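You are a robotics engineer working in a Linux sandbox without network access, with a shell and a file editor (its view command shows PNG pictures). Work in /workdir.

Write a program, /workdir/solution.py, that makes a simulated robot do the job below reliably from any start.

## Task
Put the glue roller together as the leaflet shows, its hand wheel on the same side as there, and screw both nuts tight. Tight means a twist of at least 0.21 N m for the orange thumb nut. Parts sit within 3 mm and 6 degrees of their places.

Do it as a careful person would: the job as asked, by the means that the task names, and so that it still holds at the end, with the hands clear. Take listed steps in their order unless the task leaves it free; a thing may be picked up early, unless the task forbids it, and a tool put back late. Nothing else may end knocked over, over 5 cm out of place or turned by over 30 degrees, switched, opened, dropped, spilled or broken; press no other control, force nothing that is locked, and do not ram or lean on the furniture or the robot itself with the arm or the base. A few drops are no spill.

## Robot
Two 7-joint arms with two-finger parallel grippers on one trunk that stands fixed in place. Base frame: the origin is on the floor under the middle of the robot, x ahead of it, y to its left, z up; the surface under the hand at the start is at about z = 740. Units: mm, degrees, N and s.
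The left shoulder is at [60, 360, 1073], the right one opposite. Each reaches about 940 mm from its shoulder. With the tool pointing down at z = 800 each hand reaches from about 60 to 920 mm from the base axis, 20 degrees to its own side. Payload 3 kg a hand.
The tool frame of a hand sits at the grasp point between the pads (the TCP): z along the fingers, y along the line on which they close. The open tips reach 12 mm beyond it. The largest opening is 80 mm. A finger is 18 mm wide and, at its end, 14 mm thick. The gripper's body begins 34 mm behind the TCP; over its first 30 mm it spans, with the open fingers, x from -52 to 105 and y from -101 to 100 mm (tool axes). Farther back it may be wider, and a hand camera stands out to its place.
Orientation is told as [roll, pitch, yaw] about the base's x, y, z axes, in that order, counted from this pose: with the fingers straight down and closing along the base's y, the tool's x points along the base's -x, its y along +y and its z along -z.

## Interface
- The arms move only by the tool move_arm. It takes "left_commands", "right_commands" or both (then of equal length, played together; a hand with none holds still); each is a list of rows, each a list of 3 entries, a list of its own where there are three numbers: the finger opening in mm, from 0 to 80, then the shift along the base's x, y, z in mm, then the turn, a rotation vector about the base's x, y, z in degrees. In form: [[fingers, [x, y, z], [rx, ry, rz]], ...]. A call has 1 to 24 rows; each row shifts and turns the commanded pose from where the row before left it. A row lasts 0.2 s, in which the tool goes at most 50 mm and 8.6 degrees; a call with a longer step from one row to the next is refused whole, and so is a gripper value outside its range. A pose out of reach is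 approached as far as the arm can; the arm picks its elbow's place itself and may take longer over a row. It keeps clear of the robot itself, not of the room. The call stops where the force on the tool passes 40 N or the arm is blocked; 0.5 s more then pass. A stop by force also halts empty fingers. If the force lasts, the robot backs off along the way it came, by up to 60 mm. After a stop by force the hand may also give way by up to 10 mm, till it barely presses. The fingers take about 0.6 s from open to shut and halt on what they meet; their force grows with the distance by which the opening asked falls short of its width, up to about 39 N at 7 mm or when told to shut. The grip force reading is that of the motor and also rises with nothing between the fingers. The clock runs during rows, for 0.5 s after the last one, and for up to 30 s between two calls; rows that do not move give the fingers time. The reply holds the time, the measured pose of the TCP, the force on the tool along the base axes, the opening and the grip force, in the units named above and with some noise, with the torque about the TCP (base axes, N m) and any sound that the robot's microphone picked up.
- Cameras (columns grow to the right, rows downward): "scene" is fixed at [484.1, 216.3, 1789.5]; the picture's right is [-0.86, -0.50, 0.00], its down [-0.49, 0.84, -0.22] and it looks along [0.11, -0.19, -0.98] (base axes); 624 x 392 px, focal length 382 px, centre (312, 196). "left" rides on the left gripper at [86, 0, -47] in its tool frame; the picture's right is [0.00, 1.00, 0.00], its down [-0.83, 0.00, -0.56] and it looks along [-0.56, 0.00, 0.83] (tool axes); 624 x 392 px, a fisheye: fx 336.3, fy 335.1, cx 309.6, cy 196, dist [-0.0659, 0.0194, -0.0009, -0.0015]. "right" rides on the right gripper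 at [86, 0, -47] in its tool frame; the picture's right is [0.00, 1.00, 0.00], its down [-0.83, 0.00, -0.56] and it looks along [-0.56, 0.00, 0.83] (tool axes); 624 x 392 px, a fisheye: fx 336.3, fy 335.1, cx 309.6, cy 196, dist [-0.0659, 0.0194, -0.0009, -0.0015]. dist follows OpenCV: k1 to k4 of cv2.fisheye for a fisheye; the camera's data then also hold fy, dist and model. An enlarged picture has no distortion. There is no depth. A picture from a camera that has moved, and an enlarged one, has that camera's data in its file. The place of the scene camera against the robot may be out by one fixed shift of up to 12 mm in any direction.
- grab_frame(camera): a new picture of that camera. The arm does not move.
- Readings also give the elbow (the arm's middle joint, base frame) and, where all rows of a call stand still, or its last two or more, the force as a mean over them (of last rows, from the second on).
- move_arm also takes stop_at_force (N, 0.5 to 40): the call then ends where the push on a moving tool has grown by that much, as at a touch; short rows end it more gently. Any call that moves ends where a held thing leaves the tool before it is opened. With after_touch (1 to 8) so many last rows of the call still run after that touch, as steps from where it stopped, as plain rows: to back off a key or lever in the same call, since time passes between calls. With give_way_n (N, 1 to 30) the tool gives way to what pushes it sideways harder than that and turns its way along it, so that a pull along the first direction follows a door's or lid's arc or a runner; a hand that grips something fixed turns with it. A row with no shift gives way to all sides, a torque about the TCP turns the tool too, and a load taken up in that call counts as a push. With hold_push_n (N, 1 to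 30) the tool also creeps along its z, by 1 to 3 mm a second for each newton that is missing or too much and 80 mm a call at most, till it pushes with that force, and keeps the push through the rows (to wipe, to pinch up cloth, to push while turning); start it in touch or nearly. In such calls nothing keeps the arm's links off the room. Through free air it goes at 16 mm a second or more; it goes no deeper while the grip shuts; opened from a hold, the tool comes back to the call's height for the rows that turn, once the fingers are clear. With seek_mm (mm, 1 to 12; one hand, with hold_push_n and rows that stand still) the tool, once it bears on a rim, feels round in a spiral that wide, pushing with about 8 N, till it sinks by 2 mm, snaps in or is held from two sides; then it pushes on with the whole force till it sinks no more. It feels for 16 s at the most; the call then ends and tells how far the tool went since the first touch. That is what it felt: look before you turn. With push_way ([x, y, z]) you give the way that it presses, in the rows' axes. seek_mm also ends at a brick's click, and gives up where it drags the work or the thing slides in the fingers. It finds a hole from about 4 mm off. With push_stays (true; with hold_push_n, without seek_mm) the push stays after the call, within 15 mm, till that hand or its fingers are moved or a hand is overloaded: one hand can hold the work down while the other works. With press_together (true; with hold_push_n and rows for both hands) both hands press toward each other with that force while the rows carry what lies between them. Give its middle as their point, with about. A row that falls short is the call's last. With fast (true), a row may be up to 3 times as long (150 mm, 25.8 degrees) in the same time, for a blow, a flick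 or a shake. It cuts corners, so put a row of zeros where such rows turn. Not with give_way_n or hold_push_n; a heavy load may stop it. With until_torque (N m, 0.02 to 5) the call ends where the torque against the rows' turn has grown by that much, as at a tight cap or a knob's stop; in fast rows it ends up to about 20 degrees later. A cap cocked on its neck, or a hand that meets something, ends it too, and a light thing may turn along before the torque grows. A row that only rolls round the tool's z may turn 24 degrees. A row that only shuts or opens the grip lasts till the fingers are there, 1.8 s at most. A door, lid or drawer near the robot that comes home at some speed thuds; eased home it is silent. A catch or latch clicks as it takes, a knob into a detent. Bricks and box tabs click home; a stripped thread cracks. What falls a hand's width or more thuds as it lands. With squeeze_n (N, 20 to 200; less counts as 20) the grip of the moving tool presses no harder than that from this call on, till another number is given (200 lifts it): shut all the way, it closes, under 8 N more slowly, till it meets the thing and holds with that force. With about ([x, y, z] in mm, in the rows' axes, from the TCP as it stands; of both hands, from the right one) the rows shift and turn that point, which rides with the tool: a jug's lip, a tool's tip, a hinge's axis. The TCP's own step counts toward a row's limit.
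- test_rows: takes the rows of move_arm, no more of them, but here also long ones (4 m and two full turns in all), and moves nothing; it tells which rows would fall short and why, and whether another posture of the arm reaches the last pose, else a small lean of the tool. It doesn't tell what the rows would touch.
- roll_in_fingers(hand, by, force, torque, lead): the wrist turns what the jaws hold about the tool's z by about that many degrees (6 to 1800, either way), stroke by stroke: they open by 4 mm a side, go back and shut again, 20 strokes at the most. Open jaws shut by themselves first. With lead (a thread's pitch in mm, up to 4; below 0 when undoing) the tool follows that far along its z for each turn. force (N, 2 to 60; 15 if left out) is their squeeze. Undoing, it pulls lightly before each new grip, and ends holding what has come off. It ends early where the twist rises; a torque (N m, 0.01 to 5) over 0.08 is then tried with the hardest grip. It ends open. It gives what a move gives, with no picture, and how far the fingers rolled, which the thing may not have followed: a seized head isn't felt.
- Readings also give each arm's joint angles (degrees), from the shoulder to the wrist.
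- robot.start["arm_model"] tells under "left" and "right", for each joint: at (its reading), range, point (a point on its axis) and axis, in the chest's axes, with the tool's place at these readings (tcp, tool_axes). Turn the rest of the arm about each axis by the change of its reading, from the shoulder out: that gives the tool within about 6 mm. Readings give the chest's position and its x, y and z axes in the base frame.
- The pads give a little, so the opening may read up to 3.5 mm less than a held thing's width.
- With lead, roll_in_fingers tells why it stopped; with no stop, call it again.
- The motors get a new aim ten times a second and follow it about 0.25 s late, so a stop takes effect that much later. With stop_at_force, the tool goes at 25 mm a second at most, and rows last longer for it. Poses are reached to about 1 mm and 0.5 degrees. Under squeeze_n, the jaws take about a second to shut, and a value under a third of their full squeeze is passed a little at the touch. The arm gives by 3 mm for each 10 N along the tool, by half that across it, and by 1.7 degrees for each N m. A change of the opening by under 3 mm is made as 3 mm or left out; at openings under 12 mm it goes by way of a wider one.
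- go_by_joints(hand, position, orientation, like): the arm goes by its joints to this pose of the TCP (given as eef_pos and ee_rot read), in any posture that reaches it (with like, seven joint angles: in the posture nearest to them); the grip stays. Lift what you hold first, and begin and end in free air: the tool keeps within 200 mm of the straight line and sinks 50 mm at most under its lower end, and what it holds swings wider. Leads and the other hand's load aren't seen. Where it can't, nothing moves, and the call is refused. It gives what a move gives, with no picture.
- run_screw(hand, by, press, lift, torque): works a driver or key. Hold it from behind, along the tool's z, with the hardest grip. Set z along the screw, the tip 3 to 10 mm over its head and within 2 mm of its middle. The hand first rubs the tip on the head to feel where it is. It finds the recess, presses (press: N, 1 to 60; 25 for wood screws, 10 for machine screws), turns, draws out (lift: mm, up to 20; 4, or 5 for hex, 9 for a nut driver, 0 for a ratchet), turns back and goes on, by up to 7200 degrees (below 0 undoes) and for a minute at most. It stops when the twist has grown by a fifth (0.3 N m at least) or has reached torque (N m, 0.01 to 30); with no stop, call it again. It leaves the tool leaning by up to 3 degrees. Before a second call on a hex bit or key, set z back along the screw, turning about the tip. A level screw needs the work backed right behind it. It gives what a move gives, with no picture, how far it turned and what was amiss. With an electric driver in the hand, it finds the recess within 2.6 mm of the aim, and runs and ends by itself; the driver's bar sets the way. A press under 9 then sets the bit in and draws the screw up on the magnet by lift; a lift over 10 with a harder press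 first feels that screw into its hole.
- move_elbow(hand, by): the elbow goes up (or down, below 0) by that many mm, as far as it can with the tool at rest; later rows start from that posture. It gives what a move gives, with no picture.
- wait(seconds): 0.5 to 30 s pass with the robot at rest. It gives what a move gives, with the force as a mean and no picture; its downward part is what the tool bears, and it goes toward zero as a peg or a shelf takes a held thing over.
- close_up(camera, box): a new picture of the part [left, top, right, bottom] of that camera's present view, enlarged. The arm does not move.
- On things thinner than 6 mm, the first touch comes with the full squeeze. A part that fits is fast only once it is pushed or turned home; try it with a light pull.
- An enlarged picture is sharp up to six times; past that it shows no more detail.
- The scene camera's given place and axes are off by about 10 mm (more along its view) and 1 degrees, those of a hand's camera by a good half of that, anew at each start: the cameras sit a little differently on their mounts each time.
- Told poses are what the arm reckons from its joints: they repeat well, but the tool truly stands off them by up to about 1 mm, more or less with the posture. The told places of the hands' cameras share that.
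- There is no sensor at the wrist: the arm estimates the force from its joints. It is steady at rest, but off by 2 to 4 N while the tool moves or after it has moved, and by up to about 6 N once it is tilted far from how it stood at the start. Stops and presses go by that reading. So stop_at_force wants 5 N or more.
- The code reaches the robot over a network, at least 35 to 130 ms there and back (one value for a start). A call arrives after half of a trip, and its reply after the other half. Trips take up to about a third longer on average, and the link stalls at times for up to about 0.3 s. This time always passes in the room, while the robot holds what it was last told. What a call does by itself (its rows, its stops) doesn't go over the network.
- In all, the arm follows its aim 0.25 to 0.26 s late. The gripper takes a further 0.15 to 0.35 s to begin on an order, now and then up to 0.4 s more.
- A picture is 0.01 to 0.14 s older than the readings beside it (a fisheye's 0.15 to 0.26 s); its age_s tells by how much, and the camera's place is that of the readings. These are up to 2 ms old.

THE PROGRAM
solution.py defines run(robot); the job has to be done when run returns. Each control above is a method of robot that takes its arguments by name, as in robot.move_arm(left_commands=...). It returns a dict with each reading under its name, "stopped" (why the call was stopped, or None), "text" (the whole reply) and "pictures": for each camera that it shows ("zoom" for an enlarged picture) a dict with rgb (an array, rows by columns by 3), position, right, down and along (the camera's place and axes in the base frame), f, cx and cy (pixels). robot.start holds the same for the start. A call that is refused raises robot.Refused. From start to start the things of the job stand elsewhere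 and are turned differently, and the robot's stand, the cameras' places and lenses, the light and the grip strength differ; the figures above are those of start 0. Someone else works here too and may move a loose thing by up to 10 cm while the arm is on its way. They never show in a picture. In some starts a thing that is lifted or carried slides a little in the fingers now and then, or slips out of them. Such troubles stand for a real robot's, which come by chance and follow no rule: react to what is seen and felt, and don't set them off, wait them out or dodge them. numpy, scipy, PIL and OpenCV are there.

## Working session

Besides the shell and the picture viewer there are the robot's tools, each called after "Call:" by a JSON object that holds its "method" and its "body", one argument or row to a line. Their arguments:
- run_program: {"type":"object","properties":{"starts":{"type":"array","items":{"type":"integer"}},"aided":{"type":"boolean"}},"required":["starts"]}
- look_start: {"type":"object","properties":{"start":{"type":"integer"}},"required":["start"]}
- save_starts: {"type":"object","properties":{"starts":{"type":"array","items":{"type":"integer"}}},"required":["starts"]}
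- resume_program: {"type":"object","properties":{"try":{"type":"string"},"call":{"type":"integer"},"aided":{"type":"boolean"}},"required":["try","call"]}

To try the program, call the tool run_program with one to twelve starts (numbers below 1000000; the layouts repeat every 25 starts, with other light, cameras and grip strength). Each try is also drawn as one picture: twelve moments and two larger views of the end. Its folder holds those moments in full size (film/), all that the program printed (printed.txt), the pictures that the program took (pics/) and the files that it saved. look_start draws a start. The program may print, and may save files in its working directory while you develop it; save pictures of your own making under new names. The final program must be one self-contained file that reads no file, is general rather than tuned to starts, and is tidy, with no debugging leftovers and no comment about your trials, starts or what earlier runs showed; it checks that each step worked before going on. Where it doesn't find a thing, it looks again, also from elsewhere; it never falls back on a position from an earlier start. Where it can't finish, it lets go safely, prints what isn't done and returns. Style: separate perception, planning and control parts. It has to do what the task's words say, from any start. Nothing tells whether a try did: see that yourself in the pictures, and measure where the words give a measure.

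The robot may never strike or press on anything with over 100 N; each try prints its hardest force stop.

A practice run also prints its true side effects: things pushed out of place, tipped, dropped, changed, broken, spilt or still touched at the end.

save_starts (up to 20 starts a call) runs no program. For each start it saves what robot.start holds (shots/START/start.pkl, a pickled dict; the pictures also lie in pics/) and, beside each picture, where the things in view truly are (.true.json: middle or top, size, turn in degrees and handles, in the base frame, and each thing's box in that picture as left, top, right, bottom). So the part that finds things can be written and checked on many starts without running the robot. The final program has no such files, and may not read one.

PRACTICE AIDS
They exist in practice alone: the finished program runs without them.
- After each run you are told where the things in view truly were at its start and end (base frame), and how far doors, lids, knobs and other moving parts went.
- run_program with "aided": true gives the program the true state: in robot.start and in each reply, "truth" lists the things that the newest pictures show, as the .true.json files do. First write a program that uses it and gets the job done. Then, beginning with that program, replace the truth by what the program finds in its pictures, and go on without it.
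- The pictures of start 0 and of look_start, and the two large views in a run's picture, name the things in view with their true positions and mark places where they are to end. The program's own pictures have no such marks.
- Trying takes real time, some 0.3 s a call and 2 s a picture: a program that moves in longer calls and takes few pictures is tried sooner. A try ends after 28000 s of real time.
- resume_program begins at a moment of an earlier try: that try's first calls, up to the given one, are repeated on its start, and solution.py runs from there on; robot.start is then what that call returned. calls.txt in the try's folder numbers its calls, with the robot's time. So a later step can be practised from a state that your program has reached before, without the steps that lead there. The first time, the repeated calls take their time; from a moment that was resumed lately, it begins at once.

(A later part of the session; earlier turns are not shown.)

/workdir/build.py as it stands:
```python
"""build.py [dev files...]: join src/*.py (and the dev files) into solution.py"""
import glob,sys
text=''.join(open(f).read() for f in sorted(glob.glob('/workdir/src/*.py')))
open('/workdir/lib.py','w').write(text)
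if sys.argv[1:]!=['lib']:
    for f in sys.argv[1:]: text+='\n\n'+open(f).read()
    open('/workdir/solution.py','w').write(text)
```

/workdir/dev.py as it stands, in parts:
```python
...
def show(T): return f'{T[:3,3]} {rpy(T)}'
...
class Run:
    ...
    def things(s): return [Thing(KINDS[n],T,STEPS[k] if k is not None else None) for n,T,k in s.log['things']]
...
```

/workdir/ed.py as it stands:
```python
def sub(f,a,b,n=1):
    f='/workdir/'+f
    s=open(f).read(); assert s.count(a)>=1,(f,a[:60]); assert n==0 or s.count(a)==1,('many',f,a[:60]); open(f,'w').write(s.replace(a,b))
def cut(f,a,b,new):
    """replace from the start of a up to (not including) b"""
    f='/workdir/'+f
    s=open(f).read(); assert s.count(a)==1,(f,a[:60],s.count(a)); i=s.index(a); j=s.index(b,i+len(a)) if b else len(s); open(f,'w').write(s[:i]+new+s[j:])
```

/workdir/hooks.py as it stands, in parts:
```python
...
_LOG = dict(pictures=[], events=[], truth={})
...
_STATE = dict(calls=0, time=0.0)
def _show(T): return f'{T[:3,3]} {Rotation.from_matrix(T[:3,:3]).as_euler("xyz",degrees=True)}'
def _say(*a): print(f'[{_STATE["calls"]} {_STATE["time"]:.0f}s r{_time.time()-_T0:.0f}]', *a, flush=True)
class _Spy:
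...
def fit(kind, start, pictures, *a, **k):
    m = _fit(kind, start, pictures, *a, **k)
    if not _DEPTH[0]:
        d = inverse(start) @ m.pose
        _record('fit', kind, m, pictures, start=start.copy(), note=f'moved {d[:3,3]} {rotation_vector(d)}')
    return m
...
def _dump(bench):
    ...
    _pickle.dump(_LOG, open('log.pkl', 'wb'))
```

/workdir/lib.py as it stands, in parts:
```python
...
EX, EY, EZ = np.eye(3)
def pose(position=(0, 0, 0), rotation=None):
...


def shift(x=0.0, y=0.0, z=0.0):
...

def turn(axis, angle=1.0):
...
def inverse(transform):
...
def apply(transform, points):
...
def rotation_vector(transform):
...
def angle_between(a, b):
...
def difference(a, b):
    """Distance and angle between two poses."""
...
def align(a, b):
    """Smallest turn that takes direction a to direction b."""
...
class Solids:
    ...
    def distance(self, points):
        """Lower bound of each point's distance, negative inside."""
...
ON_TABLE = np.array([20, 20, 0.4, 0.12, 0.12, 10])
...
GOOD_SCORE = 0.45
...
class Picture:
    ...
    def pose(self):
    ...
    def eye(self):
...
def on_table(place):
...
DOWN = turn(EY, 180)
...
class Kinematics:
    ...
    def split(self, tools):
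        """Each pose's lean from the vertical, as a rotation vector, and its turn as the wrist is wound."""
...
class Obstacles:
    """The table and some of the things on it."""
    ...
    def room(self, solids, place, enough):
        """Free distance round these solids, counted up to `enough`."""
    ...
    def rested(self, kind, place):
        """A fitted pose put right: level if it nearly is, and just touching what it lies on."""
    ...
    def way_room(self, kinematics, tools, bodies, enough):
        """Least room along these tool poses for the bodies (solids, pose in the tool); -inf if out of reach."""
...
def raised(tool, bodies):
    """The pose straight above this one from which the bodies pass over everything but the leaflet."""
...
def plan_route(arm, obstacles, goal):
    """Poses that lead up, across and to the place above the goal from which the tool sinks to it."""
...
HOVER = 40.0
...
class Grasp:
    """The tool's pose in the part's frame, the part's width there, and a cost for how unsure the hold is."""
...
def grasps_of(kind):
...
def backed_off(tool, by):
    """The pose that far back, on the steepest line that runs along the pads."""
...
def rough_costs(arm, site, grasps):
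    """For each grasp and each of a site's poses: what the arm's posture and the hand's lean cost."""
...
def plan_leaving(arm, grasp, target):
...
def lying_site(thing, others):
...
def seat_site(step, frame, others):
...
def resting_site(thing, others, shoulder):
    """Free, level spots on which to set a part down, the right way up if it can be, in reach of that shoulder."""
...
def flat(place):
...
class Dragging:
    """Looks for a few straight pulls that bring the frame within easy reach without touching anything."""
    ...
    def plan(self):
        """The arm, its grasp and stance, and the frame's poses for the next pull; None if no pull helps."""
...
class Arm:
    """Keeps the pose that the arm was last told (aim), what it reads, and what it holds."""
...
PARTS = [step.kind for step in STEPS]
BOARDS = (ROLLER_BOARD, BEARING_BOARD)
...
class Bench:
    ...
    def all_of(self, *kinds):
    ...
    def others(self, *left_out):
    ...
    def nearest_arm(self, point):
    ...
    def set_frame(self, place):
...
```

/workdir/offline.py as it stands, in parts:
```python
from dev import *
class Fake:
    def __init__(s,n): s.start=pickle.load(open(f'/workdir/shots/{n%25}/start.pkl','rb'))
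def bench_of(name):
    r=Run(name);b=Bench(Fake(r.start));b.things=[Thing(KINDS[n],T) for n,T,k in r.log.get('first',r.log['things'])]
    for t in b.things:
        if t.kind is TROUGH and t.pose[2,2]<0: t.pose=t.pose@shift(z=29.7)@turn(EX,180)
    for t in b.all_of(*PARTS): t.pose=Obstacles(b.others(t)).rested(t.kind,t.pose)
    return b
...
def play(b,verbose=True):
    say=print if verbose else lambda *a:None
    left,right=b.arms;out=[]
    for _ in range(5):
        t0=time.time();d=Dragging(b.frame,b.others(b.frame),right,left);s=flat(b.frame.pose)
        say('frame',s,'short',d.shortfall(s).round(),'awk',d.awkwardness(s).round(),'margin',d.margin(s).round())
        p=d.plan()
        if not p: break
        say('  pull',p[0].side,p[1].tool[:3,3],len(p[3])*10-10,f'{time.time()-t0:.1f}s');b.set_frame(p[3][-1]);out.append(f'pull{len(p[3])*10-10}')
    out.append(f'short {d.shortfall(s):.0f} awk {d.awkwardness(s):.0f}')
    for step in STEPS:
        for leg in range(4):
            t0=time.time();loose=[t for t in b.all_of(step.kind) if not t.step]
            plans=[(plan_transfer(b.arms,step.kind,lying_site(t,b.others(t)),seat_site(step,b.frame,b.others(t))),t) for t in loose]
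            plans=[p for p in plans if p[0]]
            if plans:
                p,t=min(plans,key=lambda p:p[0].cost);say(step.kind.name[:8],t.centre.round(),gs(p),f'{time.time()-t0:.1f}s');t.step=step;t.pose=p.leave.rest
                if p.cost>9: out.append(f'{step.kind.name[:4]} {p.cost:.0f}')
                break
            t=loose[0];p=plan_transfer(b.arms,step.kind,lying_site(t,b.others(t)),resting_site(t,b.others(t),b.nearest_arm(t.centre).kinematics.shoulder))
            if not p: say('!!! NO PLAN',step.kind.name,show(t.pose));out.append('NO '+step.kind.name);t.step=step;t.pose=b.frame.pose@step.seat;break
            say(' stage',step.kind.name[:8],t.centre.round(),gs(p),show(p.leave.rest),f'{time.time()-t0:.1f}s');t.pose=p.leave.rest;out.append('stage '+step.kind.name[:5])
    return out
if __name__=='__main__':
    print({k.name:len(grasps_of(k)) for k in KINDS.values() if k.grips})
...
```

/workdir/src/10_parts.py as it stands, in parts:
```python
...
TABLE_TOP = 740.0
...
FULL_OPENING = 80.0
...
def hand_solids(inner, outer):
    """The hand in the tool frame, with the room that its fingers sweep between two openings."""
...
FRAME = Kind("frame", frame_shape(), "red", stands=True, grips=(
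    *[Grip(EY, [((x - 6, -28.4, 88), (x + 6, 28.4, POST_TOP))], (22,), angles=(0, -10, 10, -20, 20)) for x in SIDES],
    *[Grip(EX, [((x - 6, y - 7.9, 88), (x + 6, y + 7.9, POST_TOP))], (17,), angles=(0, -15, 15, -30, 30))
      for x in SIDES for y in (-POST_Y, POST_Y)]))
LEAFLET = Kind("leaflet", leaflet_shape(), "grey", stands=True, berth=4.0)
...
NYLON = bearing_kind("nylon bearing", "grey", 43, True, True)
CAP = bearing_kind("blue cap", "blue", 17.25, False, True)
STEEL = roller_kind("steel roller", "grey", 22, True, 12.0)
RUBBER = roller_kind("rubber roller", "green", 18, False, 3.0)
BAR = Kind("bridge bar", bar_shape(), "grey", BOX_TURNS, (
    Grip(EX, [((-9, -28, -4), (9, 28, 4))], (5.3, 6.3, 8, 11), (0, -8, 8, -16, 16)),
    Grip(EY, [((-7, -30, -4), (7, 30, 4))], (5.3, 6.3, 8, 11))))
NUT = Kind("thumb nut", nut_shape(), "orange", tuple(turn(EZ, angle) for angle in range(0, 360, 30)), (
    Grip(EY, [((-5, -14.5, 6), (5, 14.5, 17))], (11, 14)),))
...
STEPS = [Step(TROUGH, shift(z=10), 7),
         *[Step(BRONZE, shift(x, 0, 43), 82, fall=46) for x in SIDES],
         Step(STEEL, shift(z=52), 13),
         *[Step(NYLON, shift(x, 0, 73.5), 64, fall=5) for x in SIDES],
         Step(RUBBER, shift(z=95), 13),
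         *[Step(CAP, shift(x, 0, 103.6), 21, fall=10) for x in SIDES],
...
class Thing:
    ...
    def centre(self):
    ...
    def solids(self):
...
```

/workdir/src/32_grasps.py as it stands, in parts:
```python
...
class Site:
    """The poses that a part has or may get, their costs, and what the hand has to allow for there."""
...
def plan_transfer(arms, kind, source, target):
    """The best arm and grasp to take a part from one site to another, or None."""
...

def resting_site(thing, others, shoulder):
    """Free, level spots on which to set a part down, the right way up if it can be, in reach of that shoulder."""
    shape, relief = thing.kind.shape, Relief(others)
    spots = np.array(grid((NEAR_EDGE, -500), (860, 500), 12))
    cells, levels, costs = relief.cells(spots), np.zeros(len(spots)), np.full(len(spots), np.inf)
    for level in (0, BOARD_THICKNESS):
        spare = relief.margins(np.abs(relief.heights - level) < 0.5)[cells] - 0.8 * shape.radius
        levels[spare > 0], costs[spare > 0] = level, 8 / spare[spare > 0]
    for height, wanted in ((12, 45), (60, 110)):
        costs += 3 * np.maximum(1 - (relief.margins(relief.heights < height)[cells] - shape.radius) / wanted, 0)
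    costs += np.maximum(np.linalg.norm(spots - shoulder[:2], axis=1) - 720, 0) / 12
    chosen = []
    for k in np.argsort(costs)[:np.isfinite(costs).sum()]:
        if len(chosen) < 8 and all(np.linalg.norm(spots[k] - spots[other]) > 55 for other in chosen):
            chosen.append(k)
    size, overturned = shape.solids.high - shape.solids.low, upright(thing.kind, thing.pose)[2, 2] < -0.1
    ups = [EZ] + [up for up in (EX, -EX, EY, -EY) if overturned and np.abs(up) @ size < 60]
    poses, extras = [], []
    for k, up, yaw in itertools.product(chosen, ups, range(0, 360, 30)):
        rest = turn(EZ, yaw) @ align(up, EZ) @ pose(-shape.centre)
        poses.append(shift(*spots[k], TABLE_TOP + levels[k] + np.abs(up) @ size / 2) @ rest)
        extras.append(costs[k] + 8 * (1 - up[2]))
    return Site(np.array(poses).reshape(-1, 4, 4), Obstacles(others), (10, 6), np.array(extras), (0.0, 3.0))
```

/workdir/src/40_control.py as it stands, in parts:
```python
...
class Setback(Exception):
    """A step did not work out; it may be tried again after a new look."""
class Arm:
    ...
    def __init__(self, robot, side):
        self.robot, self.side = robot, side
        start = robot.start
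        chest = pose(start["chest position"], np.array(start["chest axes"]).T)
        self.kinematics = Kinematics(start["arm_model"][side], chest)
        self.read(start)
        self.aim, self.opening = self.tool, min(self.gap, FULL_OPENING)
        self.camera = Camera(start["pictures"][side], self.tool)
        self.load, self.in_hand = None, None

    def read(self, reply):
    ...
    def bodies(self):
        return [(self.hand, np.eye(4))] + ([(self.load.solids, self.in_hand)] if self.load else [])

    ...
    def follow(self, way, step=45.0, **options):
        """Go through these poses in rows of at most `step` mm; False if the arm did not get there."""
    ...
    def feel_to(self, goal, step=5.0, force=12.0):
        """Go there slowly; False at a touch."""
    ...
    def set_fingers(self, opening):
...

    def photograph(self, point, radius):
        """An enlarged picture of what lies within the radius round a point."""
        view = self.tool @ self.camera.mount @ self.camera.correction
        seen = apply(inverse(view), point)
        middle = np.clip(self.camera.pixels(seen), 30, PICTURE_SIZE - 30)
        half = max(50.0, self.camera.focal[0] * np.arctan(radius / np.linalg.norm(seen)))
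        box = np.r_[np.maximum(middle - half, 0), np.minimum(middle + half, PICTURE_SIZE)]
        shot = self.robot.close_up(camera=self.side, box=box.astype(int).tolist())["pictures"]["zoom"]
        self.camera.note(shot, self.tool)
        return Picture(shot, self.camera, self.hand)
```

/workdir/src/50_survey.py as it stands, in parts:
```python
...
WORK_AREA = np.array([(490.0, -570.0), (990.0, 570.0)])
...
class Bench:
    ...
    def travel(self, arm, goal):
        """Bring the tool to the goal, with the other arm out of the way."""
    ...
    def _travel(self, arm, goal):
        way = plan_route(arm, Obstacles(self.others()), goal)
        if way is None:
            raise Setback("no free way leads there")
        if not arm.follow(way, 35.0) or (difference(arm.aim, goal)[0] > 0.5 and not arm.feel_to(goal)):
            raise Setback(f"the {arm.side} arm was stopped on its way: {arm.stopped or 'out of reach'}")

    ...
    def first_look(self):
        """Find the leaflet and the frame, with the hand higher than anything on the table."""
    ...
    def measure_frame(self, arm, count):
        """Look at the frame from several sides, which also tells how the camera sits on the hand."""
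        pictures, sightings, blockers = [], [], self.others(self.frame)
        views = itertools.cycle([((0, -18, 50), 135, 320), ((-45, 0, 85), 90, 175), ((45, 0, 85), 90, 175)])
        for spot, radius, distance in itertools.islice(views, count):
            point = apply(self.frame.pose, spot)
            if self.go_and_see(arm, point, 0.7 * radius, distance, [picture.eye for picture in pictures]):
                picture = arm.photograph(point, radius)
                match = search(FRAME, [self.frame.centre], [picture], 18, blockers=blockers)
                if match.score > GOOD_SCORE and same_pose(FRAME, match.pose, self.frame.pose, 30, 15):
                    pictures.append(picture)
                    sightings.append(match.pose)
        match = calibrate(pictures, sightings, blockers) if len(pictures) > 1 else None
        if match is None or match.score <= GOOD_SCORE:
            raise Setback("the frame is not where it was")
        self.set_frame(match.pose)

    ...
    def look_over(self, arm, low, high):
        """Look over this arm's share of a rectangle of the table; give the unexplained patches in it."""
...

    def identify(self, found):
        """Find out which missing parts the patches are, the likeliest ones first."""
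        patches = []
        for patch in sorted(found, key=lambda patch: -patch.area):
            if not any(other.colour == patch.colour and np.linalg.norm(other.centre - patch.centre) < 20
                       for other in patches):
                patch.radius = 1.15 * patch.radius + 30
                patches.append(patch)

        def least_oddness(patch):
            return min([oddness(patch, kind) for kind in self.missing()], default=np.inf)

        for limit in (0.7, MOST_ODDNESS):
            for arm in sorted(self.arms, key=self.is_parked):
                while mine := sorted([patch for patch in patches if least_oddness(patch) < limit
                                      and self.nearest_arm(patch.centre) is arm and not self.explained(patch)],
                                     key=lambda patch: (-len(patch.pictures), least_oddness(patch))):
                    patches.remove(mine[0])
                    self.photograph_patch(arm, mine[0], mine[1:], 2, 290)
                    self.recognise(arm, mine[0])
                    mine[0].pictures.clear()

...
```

```bash
cd /workdir && cat > why.py <<'EOF'
from offline import *
import warnings;warnings.simplefilter('ignore')
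def why(b,t):
    src=lying_site(t,b.others(t));dst=resting_site(t,b.others(t),b.nearest_arm(t.centre).kinematics.shoulder);G=grasps_of(t.kind)
    print(t.kind.name,show(t.pose),'axes',t.pose[:3,:3].T.round(2).tolist())
    print(' near',[(o.kind.name,round(Obstacles([o]).room(t.solids,shift(z=0.01)@t.pose,60) if 0 else min(o.solids.distance(apply(inverse(o.pose)@t.pose,t.solids.cloud)).min(),99))) for o in b.others(t) if o.solids.distance(apply(inverse(o.pose)@t.pose,t.solids.cloud)).min()<70])
    for arm in b.arms:
        a,c=rough_costs(arm,src,G),rough_costs(arm,dst,G);both=np.isfinite(a).any(1)&np.isfinite(c).any(1)
        print(' ',arm.side,'rough src',np.isfinite(a).any(1).sum(),'both',both.sum())
        rows=[]
        for k in np.flatnonzero(both):
            for j in np.flatnonzero(np.isfinite(a[k])):
                tool=src.poses[j]@G[k].tool;h=hand_solids(round(G[k].width),round(G[k].width+7))
                rooms={o.kind.name:Obstacles([o]).room(h,tool,9) for o in b.others(t) if np.linalg.norm(o.centre-t.centre)<300};rooms['table']=Obstacles([]).room(h,tool,9)
                w=min(rooms,key=lambda n:rooms[n]+(n!='table')*.01);rows.append((round(rooms[w],1),w,round(a[k,j],1),round(angle_between(tool[:3,2],-EZ)),G[k].width,round(G[k].cost,1),round(src.obstacles.way_room(arm.kinematics,[tool],[],9),1)))
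        for r in sorted(rows)[::-1][:4]:print('    ',r)
if __name__=='__main__':
  for a in sys.argv[1:]:
    name,kind,x,y=a.split(',');b=bench_of(name)
    for _ in range(4):
        p=Dragging(b.frame,b.others(b.frame),b.arms[1],b.arms[0]).plan()
        if p:b.set_frame(p[3][-1])
    t=min([t for t in b.things if t.kind.name.startswith(kind)],key=lambda t:np.linalg.norm(t.centre[:2]-(float(x),float(y))))
    first=PARTS.index(t.kind);b.things=[o for o in b.things if o.kind not in PARTS or PARTS.index(o.kind)>=first];why(b,t)
EOF
./py why.py 013_start10,blue,859,-249 011_start0,bridge,880,-255 010_start5,nylon,845,-179 | cut -c1-220
```

```text
blue cap [ 859.18 -248.68  749.6 ] [-176.3  -90.     0. ] axes [[0.0, -0.0, 1.0], [0.06, -1.0, -0.0], [1.0, 0.06, -0.0]]
 near [('leaflet', 39), ('bearing board', 9), ('blue cap', 69)]
  left rough src 0 both 0
  right rough src 68 both 0
bridge bar [ 880.13 -253.89  744.  ] [  -0.      0.   -156.84] axes [[-0.92, -0.39, -0.0], [0.39, -0.92, -0.0], [-0.0, -0.0, 1.0]]
 near [('bearing board', 23)]
  left rough src 0 both 0
  right rough src 0 both 0
nylon bearing [ 845.67 -178.27  755.3 ] [  -2.15  -80.02 -178.01] axes [[-0.17, -0.01, 0.98], [-0.0, -1.0, -0.01], [0.98, -0.0, 0.17]]
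 near [('leaflet', 3), ('bridge bar', -1), ('bearing board', 0), ('nylon bearing', 56)]
  left rough src 0 both 0
  right rough src 150 both 0
```

```bash
cd /workdir && python3 - <<'EOF'
from ed import *
G='src/32_grasps.py'
cut(G,'def resting_site(','    shape, relief','''def resting_sites(thing, others, shoulder):
    """Free, level spots within reach of that shoulder for a part: first upright, then lying on a side."""
''')
cut(G,'    size, overturned',None,'''    size = shape.solids.high - shape.solids.low
    for ups in ([EZ], [up for up in (EX, -EX, EY, -EY) if np.abs(up) @ size < 60 and not thing.kind.rolls]):
        ways = list(itertools.product(chosen, ups, range(0, 360, 30)))
        poses = [shift(*spots[k], TABLE_TOP + levels[k] + np.abs(up) @ size / 2) @ turn(EZ, yaw) @ align(up, EZ)
                 @ pose(-shape.centre) for k, up, yaw in ways]
        if ways:
            yield Site(np.array(poses), Obstacles(others), (10, 6), costs[[way[0] for way in ways]], (0.0, 3.0))
''')
sub('src/10_parts.py','(5.3, 6.3, 8, 11), (0, -8','(2.5, 3.8, 5.3, 6.3, 8, 11), (0, -8')
sub('src/10_parts.py','(5.3, 6.3, 8, 11))))','(2.5, 3.8, 5.3, 6.3, 8, 11))))')
sub('offline.py','''p=plan_transfer(b.arms,step.kind,lying_site(t,b.others(t)),resting_site(t,b.others(t),b.nearest_arm(t.centre).kinematics.shoulder))''','''p=next(filter(None,(plan_transfer(b.arms,step.kind,lying_site(t,b.others(t)),site) for site in resting_sites(t,b.others(t),b.nearest_arm(t.centre).kinematics.shoulder))),None)''')
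sub('why.py','dst=resting_site(t,b.others(t),b.nearest_arm(t.centre).kinematics.shoulder)','dst=next(resting_sites(t,b.others(t),b.nearest_arm(t.centre).kinematics.shoulder));print(len(dst.poses))')
sub('offline.py','from dev import *','from dev import *\nimport warnings;warnings.simplefilter("ignore")')
sub('offline.py','''    for t in b.things:
''','''    if name=='010_start5': b.things=[t for t in b.things if not (t.kind is BAR and np.linalg.norm(t.centre[:2]-(845,-179))<40)]
    for t in b.things:
''')
EOF
python3 build.py lib; ./py why.py 010_start5,nylon,845,-179 | cut -c1-220; for r in 013_start10 011_start0 010_start5; do ./py offline.py $r | grep "stage\|!!!" | cut -c1-200; done
```

```text
96
nylon bearing [ 845.67 -178.27  755.3 ] [  -2.15  -80.02 -178.01] axes [[-0.17, -0.01, 0.98], [-0.0, -1.0, -0.01], [0.98, -0.0, 0.17]]
 near [('leaflet', 3), ('bearing board', 0), ('nylon bearing', 56)]
  left rough src 0 both 0
  right rough src 150 both 0
 stage bronze b [ 567. -345.  753.] r cost 7.3 (g4.0 t0.6 l2.8) w36 ang 40 tcp [ 9.  0. 11.] lean 8/40 open 18/10 fall 0 [ 696.44 -493.98  749.  ] [ 0.  0. 90.] 0.9s
 stage nylon be [859. -62. 762.] r cost 6.5 (g2.9 t2.2 l1.4) w36 ang 20 tcp [-10.   0.  14.] lean 20/20 open 18/10 fall 0 [ 684.33 -493.98  761.5 ] [ 0.  0. 90.] 0.7s
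 stage blue cap [ 859. -249.  750.] r cost 5.1 (g3.1 t0.9 l1.0) w36 ang 100 tcp [-14.   0.  -3.] lean 10/10 open 18/10 fall 0 [ 696.44 -493.98  749.6 ] [-150.   90.    0.] 0.7s
 stage blue cap [ 696. -494.  750.] r cost 4.2 (g2.8 t0.4 l0.9) w36 ang 90 tcp [-14.   0.  -0.] lean 0/0 open 18/10 fall 0 [ 696.44 -493.98  749.6 ] [-150.   90.    0.] 0.6s
 stage blue cap [ 696. -494.  750.] r cost 4.2 (g2.8 t0.4 l0.9) w36 ang 90 tcp [-14.   0.  -0.] lean 0/0 open 18/10 fall 0 [ 696.44 -493.98  749.6 ] [-150.   90.    0.] 0.6s
 stage blue cap [ 696. -494.  750.] r cost 4.2 (g2.8 t0.4 l0.9) w36 ang 90 tcp [-14.   0.  -0.] lean 0/0 open 18/10 fall 0 [ 696.44 -493.98  749.6 ] [-150.   90.    0.] 0.6s
 stage thumb nu [ 598. -424.  752.] r cost 5.4 (g1.4 t2.4 l1.6) w29 ang 20 tcp [ 2.  0. 18.] lean 28/20 open 18/10 fall 3 [ 744.9 -301.2  748. ] [ 0.  0. 90.] 0.2s
013_start10 ['pull120', 'short 1 awk 2', 'stage bronz', 'stage nylon', 'stage blue ', 'stage blue ', 'stage blue ', 'stage blue ', 'stage thumb']
 stage nylon be [ 855. -112.  762.] r cost 5.1 (g2.7 t1.1 l1.3) w36 ang 20 tcp [-6.  0. 15.] lean 20/20 open 18/10 fall 0 [ 744.9  -493.98  761.5 ] [ 0.  0. 90.] 1.9s
 stage blue cap [ 849. -177.  754.] r cost 3.9 (g1.2 t0.9 l1.8) w19 ang 30 tcp [ 0.  7. 13.] lean 14/30 open 18/10 fall 0 [ 744.9  -493.98  748.62] [  0.   0. 180.] 0.5s
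011_start0 ['pull60', 'pull40', 'pull20', 'short 3 awk 4', 'stage nylon', 'stage blue ']
 stage nylon be [ 846. -178.  755.] r cost 4.5 (g2.9 t0.7 l0.9) w36 ang 90 tcp [14.  0.  5.] lean 10/0 open 18/10 fall 0 [ 757.02 -493.98  749.6 ] [  0. -90.   0.] 1.4s
 stage nylon be [ 757. -494.  750.] r cost 4.2 (g2.8 t0.4 l0.9) w36 ang 90 tcp [14.  0.  0.] lean 0/0 open 18/10 fall 0 [ 757.02 -493.98  749.6 ] [  0. -90.   0.] 0.7s
 stage nylon be [ 757. -494.  750.] r cost 4.2 (g2.8 t0.4 l0.9) w36 ang 90 tcp [14.  0.  0.] lean 0/0 open 18/10 fall 0 [ 757.02 -493.98  749.6 ] [  0. -90.   0.] 0.9s
 stage nylon be [ 757. -494.  750.] r cost 4.2 (g2.8 t0.4 l0.9) w36 ang 90 tcp [14.  0.  0.] lean 0/0 open 18/10 fall 0 [ 757.02 -493.98  749.6 ] [  0. -90.   0.] 0.7sTraceback (most recent call last):
  File "/workdir/offline.py", line 40, in <module>
    for a in sys.argv[1:]: print(a,play(bench_of(a),len(sys.argv)<4))
                                   ~~~~^^^^^^^^^^^^^^^^^^^^^^^^^^^^^
  File "/workdir/offline.py", line 34, in play
    t=loose[0];p=next(filter(None,(plan_transfer(b.arms,step.kind,lying_site(t,b.others(t)),site) for site in resting_sites(t,b.others(t),b.nearest_arm(t.centre).kinematics.shoulder))),None)
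      ~~~~~^^^
IndexError: list index out of range
```

```bash
cd /workdir && python3 - <<'EOF'
from ed import *
G='src/32_grasps.py'
cut(G,'    size = shape.solids.high - shape.solids.low\n',None,'''    size = shape.solids.high - shape.solids.low
    tips = 0.5 * np.degrees(np.arctan2(size[:2], size[2])).clip(0, 55)
    rocking = [turn(axis, side * tip) for axis, tip in zip((EY, EX), tips) for side in (-1, 1)]
    sides = [align(up, EZ) for up in (EX, -EX, EY, -EY) if np.abs(up) @ size < 60]
    for turns in [[np.eye(4)]] + [rocking, sides] * (not thing.kind.rolls):
        ways = list(itertools.product(chosen, turns, range(0, 360, 30)))
        if ways:
            poses = np.array([shift(*spots[k]) @ turn(EZ, yaw) @ tilt @ pose(-shape.centre) for k, tilt, yaw in ways])
            index = [way[0] for way in ways]
            poses[:, 2, 3] = TABLE_TOP + levels[index] - (poses[:, 2, :3] @ shape.solids.corners.T).min(1)
            yield Site(poses, Obstacles(others), (10, 6), costs[index], (0.0, 3.0))
''')
sub(G,'first upright, then lying on a side."""','upright, else tipped so little\n    that it rights itself, else lying on a side."""')
sub(G,'len(chosen) < 8','len(chosen) < 6')
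EOF
python3 build.py lib; cat > tmp/t.py <<'EOF'
import sys; sys.path.insert(0,'/workdir')
from offline import *
b=bench_of('013_start10');b.things=b.all_of(LEAFLET,*BOARDS)
arm=b.arms[1]
for kind,up in ((CAP,EX),(CAP,EY),(NYLON,EX),(NYLON,EY),(NUT,EX),(BAR,EX)):
    row=[]
    for yaw in range(0,360,45):
        T=shift(680,-330)@turn(EZ,yaw)@align(up,EZ)@pose(-kind.shape.centre);T[2,3]=748-(T[2,:3]@kind.shape.solids.corners.T).min()
        t=Thing(kind,T);res='-'
        for k,site in enumerate(resting_sites(t,b.things,arm.kinematics.shoulder)):
            if k==2:break
            p=plan_transfer([arm],kind,lying_site(t,b.things),site)
            if p: res=f'{k}:{p.cost:.0f} {angle_between(p.take.tool[:3,2],-EZ):.0f}/{angle_between(p.leave.tool[:3,2],-EZ):.0f}';break
        row.append(f'z{np.degrees(np.arctan2(T[1,2],T[0,2])):.0f} {res}')
    print(kind.name,up,' | '.join(row),flush=True)
EOF
time ./py tmp/t.py
```

```text
blue cap [1. 0. 0.] z180 1:10 10/56 | z-135 0:11 50/40 | z-90 0:11 50/40 | z-45 0:12 50/40 | z-0 1:7 30/36 | z45 0:12 50/40 | z90 0:11 50/40 | z135 0:11 50/40
blue cap [0. 1. 0.] z-90 0:7 40/50 | z-45 0:8 40/50 | z-0 0:8 40/50 | z45 0:8 50/40 | z90 0:8 50/40 | z135 0:8 50/40 | z180 1:7 10/52 | z-135 0:8 50/40
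nylon bearing [1. 0. 0.] z180 0:9 30/60 | z-135 0:8 50/40 | z-90 0:8 50/40 | z-45 0:8 50/40 | z-0 0:9 30/60 | z45 0:8 50/40 | z90 0:8 50/40 | z135 0:8 50/40
nylon bearing [0. 1. 0.] z-90 0:6 40/50 | z-45 0:6 50/40 | z-0 0:7 30/60 | z45 0:6 50/40 | z90 0:6 40/50 | z135 0:6 50/40 | z180 0:7 30/60 | z-135 0:6 50/40
thumb nut [1. 0. 0.] z180 1:8 10/52 | z-135 1:5 40/23 | z-90 1:5 30/32 | z-45 1:5 30/32 | z-0 1:5 30/32 | z45 1:5 30/32 | z90 1:5 30/32 | z135 1:5 40/23
bridge bar [1. 0. 0.] z180 1:7 30/32 | z-135 1:7 30/32 | z-90 1:7 30/32 | z-45 1:7 30/32 | z-0 1:7 30/32 | z45 1:7 30/32 | z90 1:7 30/32 | z135 1:7 30/32
real	0m14.319s
user	0m12.894s
sys	0m1.110s
```

```bash
cd /workdir && python3 - <<'EOF'
from ed import *
C='src/40_control.py'
sub(C,'self.load, self.in_hand = None, None\n','self.load, self.grasp = None, None\n')
sub(C,'[(self.load.solids, self.in_hand)] if','[(self.load.solids, inverse(self.grasp.tool))] if')
sub(C,'''    def photograph(self''','''    def holds(self):
        return self.load is not None and -4.5 < self.gap - self.grasp.width < 3

    def screw(self, **options):
        try:
            self.read(self.robot.roll_in_fingers(hand=self.side, **options))
        except self.robot.Refused as refusal:
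            raise Setback(f"turning was refused: {refusal}") from refusal
        self.aim, self.opening = self.tool, min(self.gap, FULL_OPENING)

    def photograph(self''')
S='src/50_survey.py'
sub(S,'''        way = plan_route(arm, Obstacles(self.others()), goal)
''','''        arm.aim = arm.tool
        way = plan_route(arm, Obstacles(self.others()), goal)
''')
sub(S,'''    def identify(self, found):''','''    def survey(self):
        self.first_look()
        patches = []
        for arm in self.arms:
            self.measure_frame(arm, 6)
            patches += self.look_over(arm, *WORK_AREA)
        self.identify(patches)

    def identify(self, found):''')
EOF
cat > src/60_handling.py <<'EOF'


# ======================================================================================
# Handling: taking a part, lining it up by sight, putting it in, and checking it
# ======================================================================================
NEARLY = np.array([3, 3, 3, 3, 3, 3])
LINED_UP = 0.35


class Handler:
    def __init__(self, bench):
        self.bench = bench

    def take(self, thing, arm, grasp, stance):
        """Check from just above that the thing still lies there, and grip it."""
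        bench, kind = self.bench, thing.kind
        arm.set_fingers(stance.opening)
        bench.travel(arm, backed_off(stance.tool, HOVER))
        picture = arm.photograph(thing.centre, kind.shape.radius + 20)
        match = fit(kind, thing.pose, [picture], ON_TABLE if kind.stands else NEARLY, 3, bench.others(thing))
        tool = stance.tool
        if match.seen > 0.2:
            if match.score < GOOD_SCORE:
                raise Setback(f"the {kind.name} is not where it was")
            place = on_table(match.pose) if kind.stands else Obstacles(bench.others(thing)).rested(kind, match.pose)
            tool, thing.pose = place @ inverse(thing.pose) @ tool, place
        arm.aim = picture.tool
        if not (arm.feel_to(backed_off(tool, 25)) and arm.feel_to(backed_off(tool, 4)) and arm.feel_to(tool, 1.5, 7)):
            if difference(arm.tool, tool)[0] > 2.5:
                raise Setback(f"the fingers met something on their way to the {kind.name}")
            arm.follow([backed_off(arm.tool, 0.8)])
        arm.set_fingers(0)
        arm.load, arm.grasp = thing, Grasp(inverse(thing.pose) @ arm.tool, grasp.width)
        if not arm.holds():
            raise Setback(f"the fingers did not close on the {kind.name}")

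    def lift(self, arm):
        if not arm.follow([shift(z=5) @ arm.aim], 2.5) or not arm.follow([shift(z=HOVER - 5) @ arm.aim], 10):
            raise Setback(f"the {arm.load.kind.name} did not come up")
        self.see_load(arm, arm.photograph(apply(arm.tool, 15 * EZ), arm.load.kind.shape.radius + 25), 3)

    def see_load(self, arm, picture, reach):
        """Note how the part sits between the pads."""
        thing, across = arm.load, np.abs(arm.grasp.tool[:3, 1]) > 0.7
        spread = np.r_[np.where(across, 1.0, 3.0), np.where(across, 5.0, 1.5)]
        match = fit(thing.kind, picture.tool @ inverse(arm.grasp.tool), [picture], spread, reach, self.bench.others())
        if not arm.holds() or match.score < GOOD_SCORE:
            raise Setback(f"the {thing.kind.name} is not in the fingers as it should be")
        thing.pose, arm.grasp = match.pose, Grasp(inverse(match.pose) @ picture.tool, arm.grasp.width)

    def see_frame(self, picture, reach, blockers):
        """The frame's pose as this picture shows it."""
        frame = self.bench.frame
        match = fit(FRAME, frame.pose, [picture], ON_TABLE, reach, self.bench.others(frame) + blockers)
        if match.score < GOOD_SCORE:
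            raise Setback("the frame is not where it was")
        self.bench.set_frame(match.pose)
        return match.pose

    def misfit(self, arm, wanted, reach):
        """The move that would bring the held part to the wanted pose in the frame."""
        picture = arm.photograph(apply(arm.tool, 25 * EZ), 75)
        self.see_load(arm, picture, reach)
        return self.see_frame(picture, reach, [arm.load]) @ wanted @ inverse(arm.load.pose)

    def line_up(self, arm, entry):
        """Bring the held part to a pose in the frame, correcting by sight till it is there."""
        tool = self.bench.frame.pose @ entry @ arm.grasp.tool
        self.bench.travel(arm, raised(tool, arm.bodies()))
        move = self.misfit(arm, entry, 4)
        for _ in range(5):
            goal = move @ arm.aim
            height = max(arm.aim[2, 3] - goal[2, 3], 3.0)
            if not arm.follow([shift(1.5, 1.5, height) @ goal, shift(z=height) @ goal], 5) or not arm.feel_to(goal):
                raise Setback(f"the {arm.load.kind.name} met something above its place")
            move = self.misfit(arm, entry, 1.5)
            corners = apply(arm.load.pose, arm.load.solids.corners)
            lower = corners[corners[:, 2] < corners[:, 2].min() + 8]
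            if np.abs(apply(move, lower) - lower)[:, :2].max() < LINED_UP * (1 + arm.load.kind.shape.radius // 40):
                break
        return (move @ arm.load.pose)[2, 3] - arm.load.pose[2, 3]

    def lower(self, arm, depth):
        """Sink by that much, slowly at both ends; give how much of it is left after a touch."""
        start, level = arm.aim, arm.tool[2, 3]
        for until, step in ((min(depth, 7), 1.0), (depth - 3, 4.0), (depth, 1.0)):
            if start[2, 3] - until < arm.aim[2, 3] - 0.2 and not arm.feel_to(shift(z=-until) @ start, step, 6):
                return depth - (level - arm.tool[2, 3])
        return 0.0

    def let_go(self, arm, opening):
        arm.set_fingers(opening)
        arm.load = None
        if not arm.feel_to(backed_off(arm.aim, HOVER)):
            raise Setback("the fingers caught on their way out")

    def put_in(self, arm, step, stance):
        thing, seat = arm.load, inverse(self.bench.frame.pose) @ stance.rest
        rise = self.line_up(arm, shift(z=step.entry) @ seat)
        beyond = 0.0 if stance.fall else 1.0
        if self.lower(arm, step.entry - rise - stance.fall + beyond) > 2 + beyond:
            raise Setback(f"the {thing.kind.name} stuck on its way in")
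        self.let_go(arm, stance.opening)
        thing.pose = self.bench.frame.pose @ seat
        self.confirm(arm, thing, seat)
        thing.step = step

    def confirm(self, arm, thing, seat):
        picture = arm.photograph(thing.centre, 70)
        frame = self.see_frame(picture, 2, [])
        fit(thing.kind, frame @ seat, [picture], NEARLY, 2, self.bench.others(thing))

    def put_down(self, arm, stance):
        thing = arm.load
        self.bench.travel(arm, shift(z=8) @ stance.tool)
        self.lower(arm, 8.0 if stance.fall else 9.0)
        self.let_go(arm, stance.opening)
        thing.pose = stance.rest

    def drag(self, arm, grasp, stance, poses):
        frame = self.bench.frame
        self.take(frame, arm, grasp, stance)
        arm.load, start = None, arm.aim
        way = [pose(start[:3, 3] - (poses[0] @ grasp.tool)[:3, 3]) @ place @ grasp.tool for place in poses[1:]]
        arm.follow(way, 5.0, stop_at_force=32)
        self.bench.set_frame(arm.tool @ inverse(arm.grasp.tool))
        self.let_go(arm, stance.opening)
        self.bench.measure_frame(arm, 3)
EOF
cat > src/70_job.py <<'EOF'


# ======================================================================================
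# The job
# ======================================================================================
class Job:
    def __init__(self, robot):
        self.bench = Bench(robot)
        self.handler = Handler(self.bench)

    def arm_for(self, *kinds):
        return self.bench.nearest_arm(np.mean([thing.centre for thing in self.bench.all_of(*kinds)], 0))

    def bring_frame_near(self):
        bench = self.bench
        for _ in range(5):
            dragging = Dragging(bench.frame, bench.others(bench.frame), self.arm_for(NUT, BAR, CAP),
                                self.arm_for(STEEL, RUBBER))
            pull = dragging.plan()
            if pull is None:
                return
            self.handler.drag(*pull)

    def advance(self, step):
        """Take a part to its seat or, where that can't be done in one go, to a better place."""
        bench, handler = self.bench, self.handler
        loose = [thing for thing in bench.all_of(step.kind) if not thing.step]
        plans = {thing: plan_transfer(bench.arms, step.kind, lying_site(thing, bench.others(thing)),
                                      seat_site(step, bench.frame, bench.others(thing))) for thing in loose}
        thing = min(loose, key=lambda thing: plans[thing].cost if plans[thing] else np.inf)
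        if plan := plans[thing]:
            handler.take(thing, plan.arm, plan.grasp, plan.take)
            handler.lift(plan.arm)
            stance = plan_leaving(plan.arm, plan.arm.grasp, seat_site(step, bench.frame, bench.others()))
            handler.put_in(plan.arm, step, stance)
            return True
        others = bench.others(thing)
        for site in resting_sites(thing, others, bench.nearest_arm(thing.centre).kinematics.shoulder):
            if plan := plan_transfer(bench.arms, step.kind, lying_site(thing, others), site):
                handler.take(thing, plan.arm, plan.grasp, plan.take)
                handler.lift(plan.arm)
                handler.put_down(plan.arm, plan_leaving(plan.arm, plan.arm.grasp, site))
                return False
        raise Setback("no way to take it")
EOF
cat >> hooks.py <<'EOF'
_STATES = {}
def _state(bench, name):
    _STATES[name] = dict(call=_STATE['calls'], things=[(t.kind.name, t.pose.copy(), STEPS.index(t.step) if t.step else None) for t in bench.things],
        arms={a.side: dict(camera=dict(a.camera.__dict__), aim=a.aim, opening=a.opening, load=bench.things.index(a.load) if a.load else None,
              grasp=a.grasp and (a.grasp.tool, a.grasp.width)) for a in bench.arms})
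    _LOG['states'] = _STATES; _LOG.setdefault('first', _STATES[name]['things']); _say('STATE', name); _dump(bench)
def _restore(bench, blob):
    import base64
    s = _pickle.loads(base64.b64decode(blob)); kinds = {k.name: k for k in (FRAME, LEAFLET, *BOARDS, *PARTS)}
    bench.things = [Thing(kinds[n], T, STEPS[k] if k is not None else None) for n, T, k in s['things']]; _STATE['calls'] = s['call']
    for a in bench.arms:
        d = s['arms'][a.side]; a.camera.__dict__.update(d['camera']); a.aim, a.opening = d['aim'], d['opening']
        a.load = bench.things[d['load']] if d['load'] is not None else None; a.grasp = d['grasp'] and Grasp(*d['grasp'])
def _wrap(cls, name, before=None, after=None):
    f = getattr(cls, name)
    def g(*a, **k):
        if before: _say(name, before(*a, **k))
        r = f(*a, **k)
        if after: _say(name, '->', after(r, *a, **k))
        return r
    setattr(cls, name, g)
def _lean(T): return f'{angle_between(T[:3,2],-EZ):.0f}'
_wrap(Handler, 'take', lambda s, t, arm, g, st: f'{t.kind.name} {t.centre} {arm.side} w{g.width:.0f} tcp{g.tool[:3,3]} lean {_lean(st.tool)} open {st.opening:.0f} cost {g.cost:.1f}+{st.cost:.1f}',
      lambda r, s, t, arm, g, st: f'gap {arm.gap} F{arm.force} M{arm.moment} tcp{arm.grasp.tool[:3,3]}')
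_wrap(Handler, 'lift', None, lambda r, s, arm: f'gap {arm.gap} F{arm.force} M{arm.moment} tcp{arm.grasp.tool[:3,3]} {rotation_vector(arm.grasp.tool @ DOWN)} x{arm.load.pose[:3,0]}')
_wrap(Handler, 'put_in', lambda s, arm, step, st: f'{step.kind.name} lean {_lean(st.tool)} fall {st.fall:.1f} open {st.opening:.0f} cost {st.cost:.1f}' if st else 'NONE')
_wrap(Handler, 'put_down', lambda s, arm, st: f'{_show(st.rest)} lean {_lean(st.tool)}' if st else 'NONE')
_wrap(Handler, 'misfit', None, lambda m, s, arm, *a: f'{apply(m, arm.load.centre) - arm.load.centre} {rotation_vector(m)}')
_wrap(Handler, 'lower', None, lambda r, s, arm, d: f'{d:.1f} left {r:.1f} F{arm.force}')
_wrap(Handler, 'drag', lambda s, arm, g, st, poses: f'{flat(poses[0])} to {flat(poses[-1])}', lambda r, s, *a: f'{flat(s.bench.frame.pose)}')
EOF
cat > ex_job.py <<'EOF'
def run(robot):
    job = Job(_Spy(robot)); bench = job.bench
    try:
        bench.survey()
        _state(bench, 'surveyed')
        job.bring_frame_near()
        _state(bench, 'dragged')
        for k, step in enumerate(STEPS[:11]):
            for _ in range(4):
                if job.advance(step): break
            _state(bench, f'step{k}')
    except Exception:
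        _tb.print_exc(file=_sys.stdout, limit=-3)
    _dump(bench)
    print(' ' * 2000)
    _say('done', sum(bool(t.step) for t in bench.things))
EOF
python3 build.py hooks.py ex_job.py; cat > res.py <<'EOF'
"""res.py RUN STATE files...: build with that state embedded"""
import sys,pickle,base64,glob,subprocess
d=sorted(glob.glob(f'/workdir/runs/{sys.argv[1]}*'))[-1];s=pickle.load(open(d+'/log.pkl','rb'))['states'][sys.argv[2]]
open('/workdir/tmp/blob.py','w').write(f'_BLOB = {base64.b64encode(pickle.dumps(s))!r}\n')
subprocess.run(['python3','build.py','hooks.py','tmp/blob.py']+sys.argv[3:]);print(d,'call',s['call'])
EOF
```

```text
(no output)
```

Call:
{"method": "run_program", "body": {
  "starts": [10]
}}

```text
start 10: the program ran to its end; ended at 238 s after 119 calls; force stops 0; side effects: none; picture: runs/014_start10/film.png
truly, at the start (base frame, mm): glue roller frame middle [746.0, -38.0, 804.0], turned -93.0 degrees; glue trough middle [621.0, 350.0, 763.0], turned -135.0 degrees; steel glue roller middle [805.0, 252.0, 778.0], turned -94.0 degrees; rubber pressure roller middle [718.0, 270.0, 772.0], turned -94.0 degrees; bronze bottom bearing middle [684.0, -249.0, 757.0], turned 119.0 degrees; tall nylon bearing middle [857.0, -61.0, 761.0], turned 43.0 degrees; blue cap bearing middle [857.0, -248.0, 750.0], turned 4.0 degrees; bridge bar middle [729.0, -322.0, 752.0], turned -123.0 degrees; bronze bottom bearing middle [566.0, -344.0, 753.0], turned -167.0 degrees; tall nylon bearing middle [778.0, -247.0, 769.0], turned -143.0 degrees; blue cap bearing middle [878.0, -353.0, 749.0], turned 76.0 degrees; bridge bar middle [713.0, -383.0, 752.0], turned -90.0 degrees; feed table middle [620.0, -228.0, 760.0], turned -90.0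 degrees; orange thumb nut middle [620.0, -330.0, 756.0], turned -90.0 degrees; orange thumb nut middle [597.0, -423.0, 752.0], turned -16.0 degrees; roller board middle [715.0, 260.0, 761.0], turned -94.0 degrees
truly, at the end (base frame, mm): glue roller frame middle [666.0, -10.0, 804.0], turned -67.0 degrees; glue trough middle [621.0, 350.0, 763.0], turned -135.0 degrees; steel glue roller middle [805.0, 252.0, 778.0], turned -94.0 degrees; rubber pressure roller middle [718.0, 270.0, 772.0], turned -94.0 degrees; bronze bottom bearing middle [684.0, -249.0, 757.0], turned 119.0 degrees; tall nylon bearing middle [857.0, -61.0, 761.0], turned 43.0 degrees; blue cap bearing middle [857.0, -248.0, 750.0], turned 4.0 degrees; bridge bar middle [729.0, -322.0, 752.0], turned -123.0 degrees; bronze bottom bearing middle [566.0, -344.0, 753.0], turned -167.0 degrees; tall nylon bearing middle [778.0, -247.0, 769.0], turned -143.0 degrees; blue cap bearing middle [878.0, -353.0, 749.0], turned 76.0 degrees; bridge bar middle [713.0, -383.0, 752.0], turned -90.0 degrees; feed table middle [620.0, -228.0, 760.0], turned -90.0 degrees; orange thumb nut middle [620.0, -330.0, 756.0], turned -90.0 degrees; orange thumb nut middle [597.0, -423.0, 752.0], turned -16.0 degrees; bearing board middle [708.0, -290.0, 744.0], turned -90.0 degrees
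4 -0.16  0.11]
[116 232s r179] take -> gap 12.1 F[-2.   3.1 -0.6] M[-0.15  0.03 -0.13] tcp[ 71.49 -20.24 108.3 ]
Traceback (most recent call last):
  File "solution.py", line 2079, in g
    r = f(*a, **k)
  File "solution.py", line 1951, in drag
    self.let_go(arm, stance.opening)
    ~~~~~~~~~~~^^^^^^^^^^^^^^^^^^^^^
  File "solution.py", line 1919, in let_go
    raise Setback("the fingers caught on their way out")
<run_path>.Setback: the fingers caught on their way out
                                                                                                                                                                                                                                                                                                                                                                                                                                                                                                                                                                                                                                                                                                                                                                                                                                                                                                                                                                                                                                                                                                                                                                                                                                                                                                                                                                                                                                                                                                                                                                                                                                                                                                                                                                                                                                                                                                                                                                                                    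                                                                            
[119 238s r184] done 0
```

```bash
cd /workdir && cat > pr.sh <<'EOF'
#!/bin/bash
# pr.sh RUN [from-pattern] : print a run's log from a pattern on
sed -n "/${2:-STATE}/,\$p" runs/$1*/printed.txt | grep -v "^ *$\|~~\^\|, in g$\|r = f(" | sed 's/  */ /g; s/ r[0-9]*\]/]/' | cut -c1-${3:-230}
EOF
chmod +x pr.sh; ./pr.sh 014 | head -40
```

```text
[89 173s] STATE surveyed
[89 173s] drag [766.21 -39.24 -93.49] to [688.35 0.04 -62.12]
[89 173s] take frame [748.25 -38.14 804. ] left w12 tcp[-72. -20.5 108.1] lean 0 open 30 cost 0.6+0.4
[93 183s] fit frame p[51] 0.73 seen 1.00 tint 0.87 [763.16 -38.91 739.65] [ -0.09 0. -93.1 ] moved [-0.15 -3.06 -0.35] [-0.09 0. 0.39]
[97 189s] take -> gap 12.1 F[ 1.8 -0.6 0.7] M[-0.27 -0.01 -0.08] tcp[-71.84 -19.88 108.2 ]
[102 201s] search frame p[52] 0.76 seen 1.00 tint 1.00 [691.02 0.83 740.67] [ -0.02 0.03 -61.49] 
[104 206s] search frame p[53] 0.75 seen 0.92 tint 0.96 [692.07 1.03 740.69] [ -0.1 -0.07 -61.14] 
[106 209s] search frame p[54] 0.73 seen 0.93 tint 0.97 [692. -0.26 740.26] [ -0.02 -0.21 -61.72] 
[106 209s] fit frame p[52, 53, 54] 0.74 seen 0.95 tint 0.98 [691.49 0.49 740.06] [ -0.08 -0.08 -61.6 ] moved [ 0.07 -0.22 0.06] [-0.08 -0.08 -0.07]
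[106 209s] calibrated [2.85 0.92 6.47] [-0.21 0.03 -0.12] sd [0.43 0.22 0.28] [0.02 0.1 0.15]
[106 209s] drag -> [691.49 0.49 -61.6 ]
[106 209s] drag [691.49 0.49 -61.6 ] to [676.27 2.85 -65.85]
[106 209s] take frame [675.66 -8.07 804. ] right w12 tcp[ 72. -20.5 108.1] lean 0 open 30 cost 0.6+0.4
[112 226s] fit frame p[55] 0.75 seen 1.00 tint 0.90 [693.47 0.48 739.64] [ 0.24 -0.16 -61.49] moved [ 0.95 1.73 -0.36] [ 0.24 -0.16 0.11]
[116 232s] take -> gap 12.1 F[-2. 3.1 -0.6] M[-0.15 0.03 -0.13] tcp[ 71.49 -20.24 108.3 ]
Traceback (most recent call last):
 File "solution.py", line 1951, in drag
 self.let_go(arm, stance.opening)
 File "solution.py", line 1919, in let_go
 raise Setback("the fingers caught on their way out")
<run_path>.Setback: the fingers caught on their way out
[119 238s] done 0
```

```bash
cd /workdir && cat >> hooks.py <<'EOF'
_send = Arm._send
def _snd(self, rows, **o):
    r = _send(self, rows, **o)
    with open('moves.txt', 'a') as f:
        print(_STATE['calls'], self.side[0], len(rows), np.sum([x[1] for x in rows], 0).round(1), np.sum([x[2] for x in rows], 0).round(1), 'open', round(rows[-1][0]), o, '| at', self.tool[:3, 3], 'lag', (self.tool[:3, 3] - self.aim[:3, 3]).round(1),
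              rotation_vector(self.tool @ inverse(self.aim)).round(1), 'F', self.force, 'M', self.moment, 'gap', self.gap, self.stopped or '', file=f)
    return r
Arm._send = _snd
EOF
cat > ex_job.py <<'EOF'
def run(robot):
    job = Job(_Spy(robot)); bench = job.bench
    try:
        if '_BLOB' in globals(): _restore(bench, _BLOB)
        else: bench.survey()
        _state(bench, 'surveyed')
        if not any(t.step for t in bench.things): job.bring_frame_near()
        _state(bench, 'dragged')
        for k, step in enumerate(STEPS[:11]):
            if any(t.step is step for t in bench.things): continue
            for _ in range(4):
                if job.advance(step): break
            _state(bench, f'step{k}')
    except Exception:
        _tb.print_exc(file=_sys.stdout, limit=-3)
    _dump(bench)
    print(' ' * 2000)
    _say('done', sum(bool(t.step) for t in bench.things))
EOF
python3 res.py 014 surveyed ex_job.py 2>&1 | tail -1 || true; ./py res.py 014 surveyed ex_job.py
```

```text
/workdir/runs/014_start10 call 89
/workdir/runs/014_start10 call 89
```

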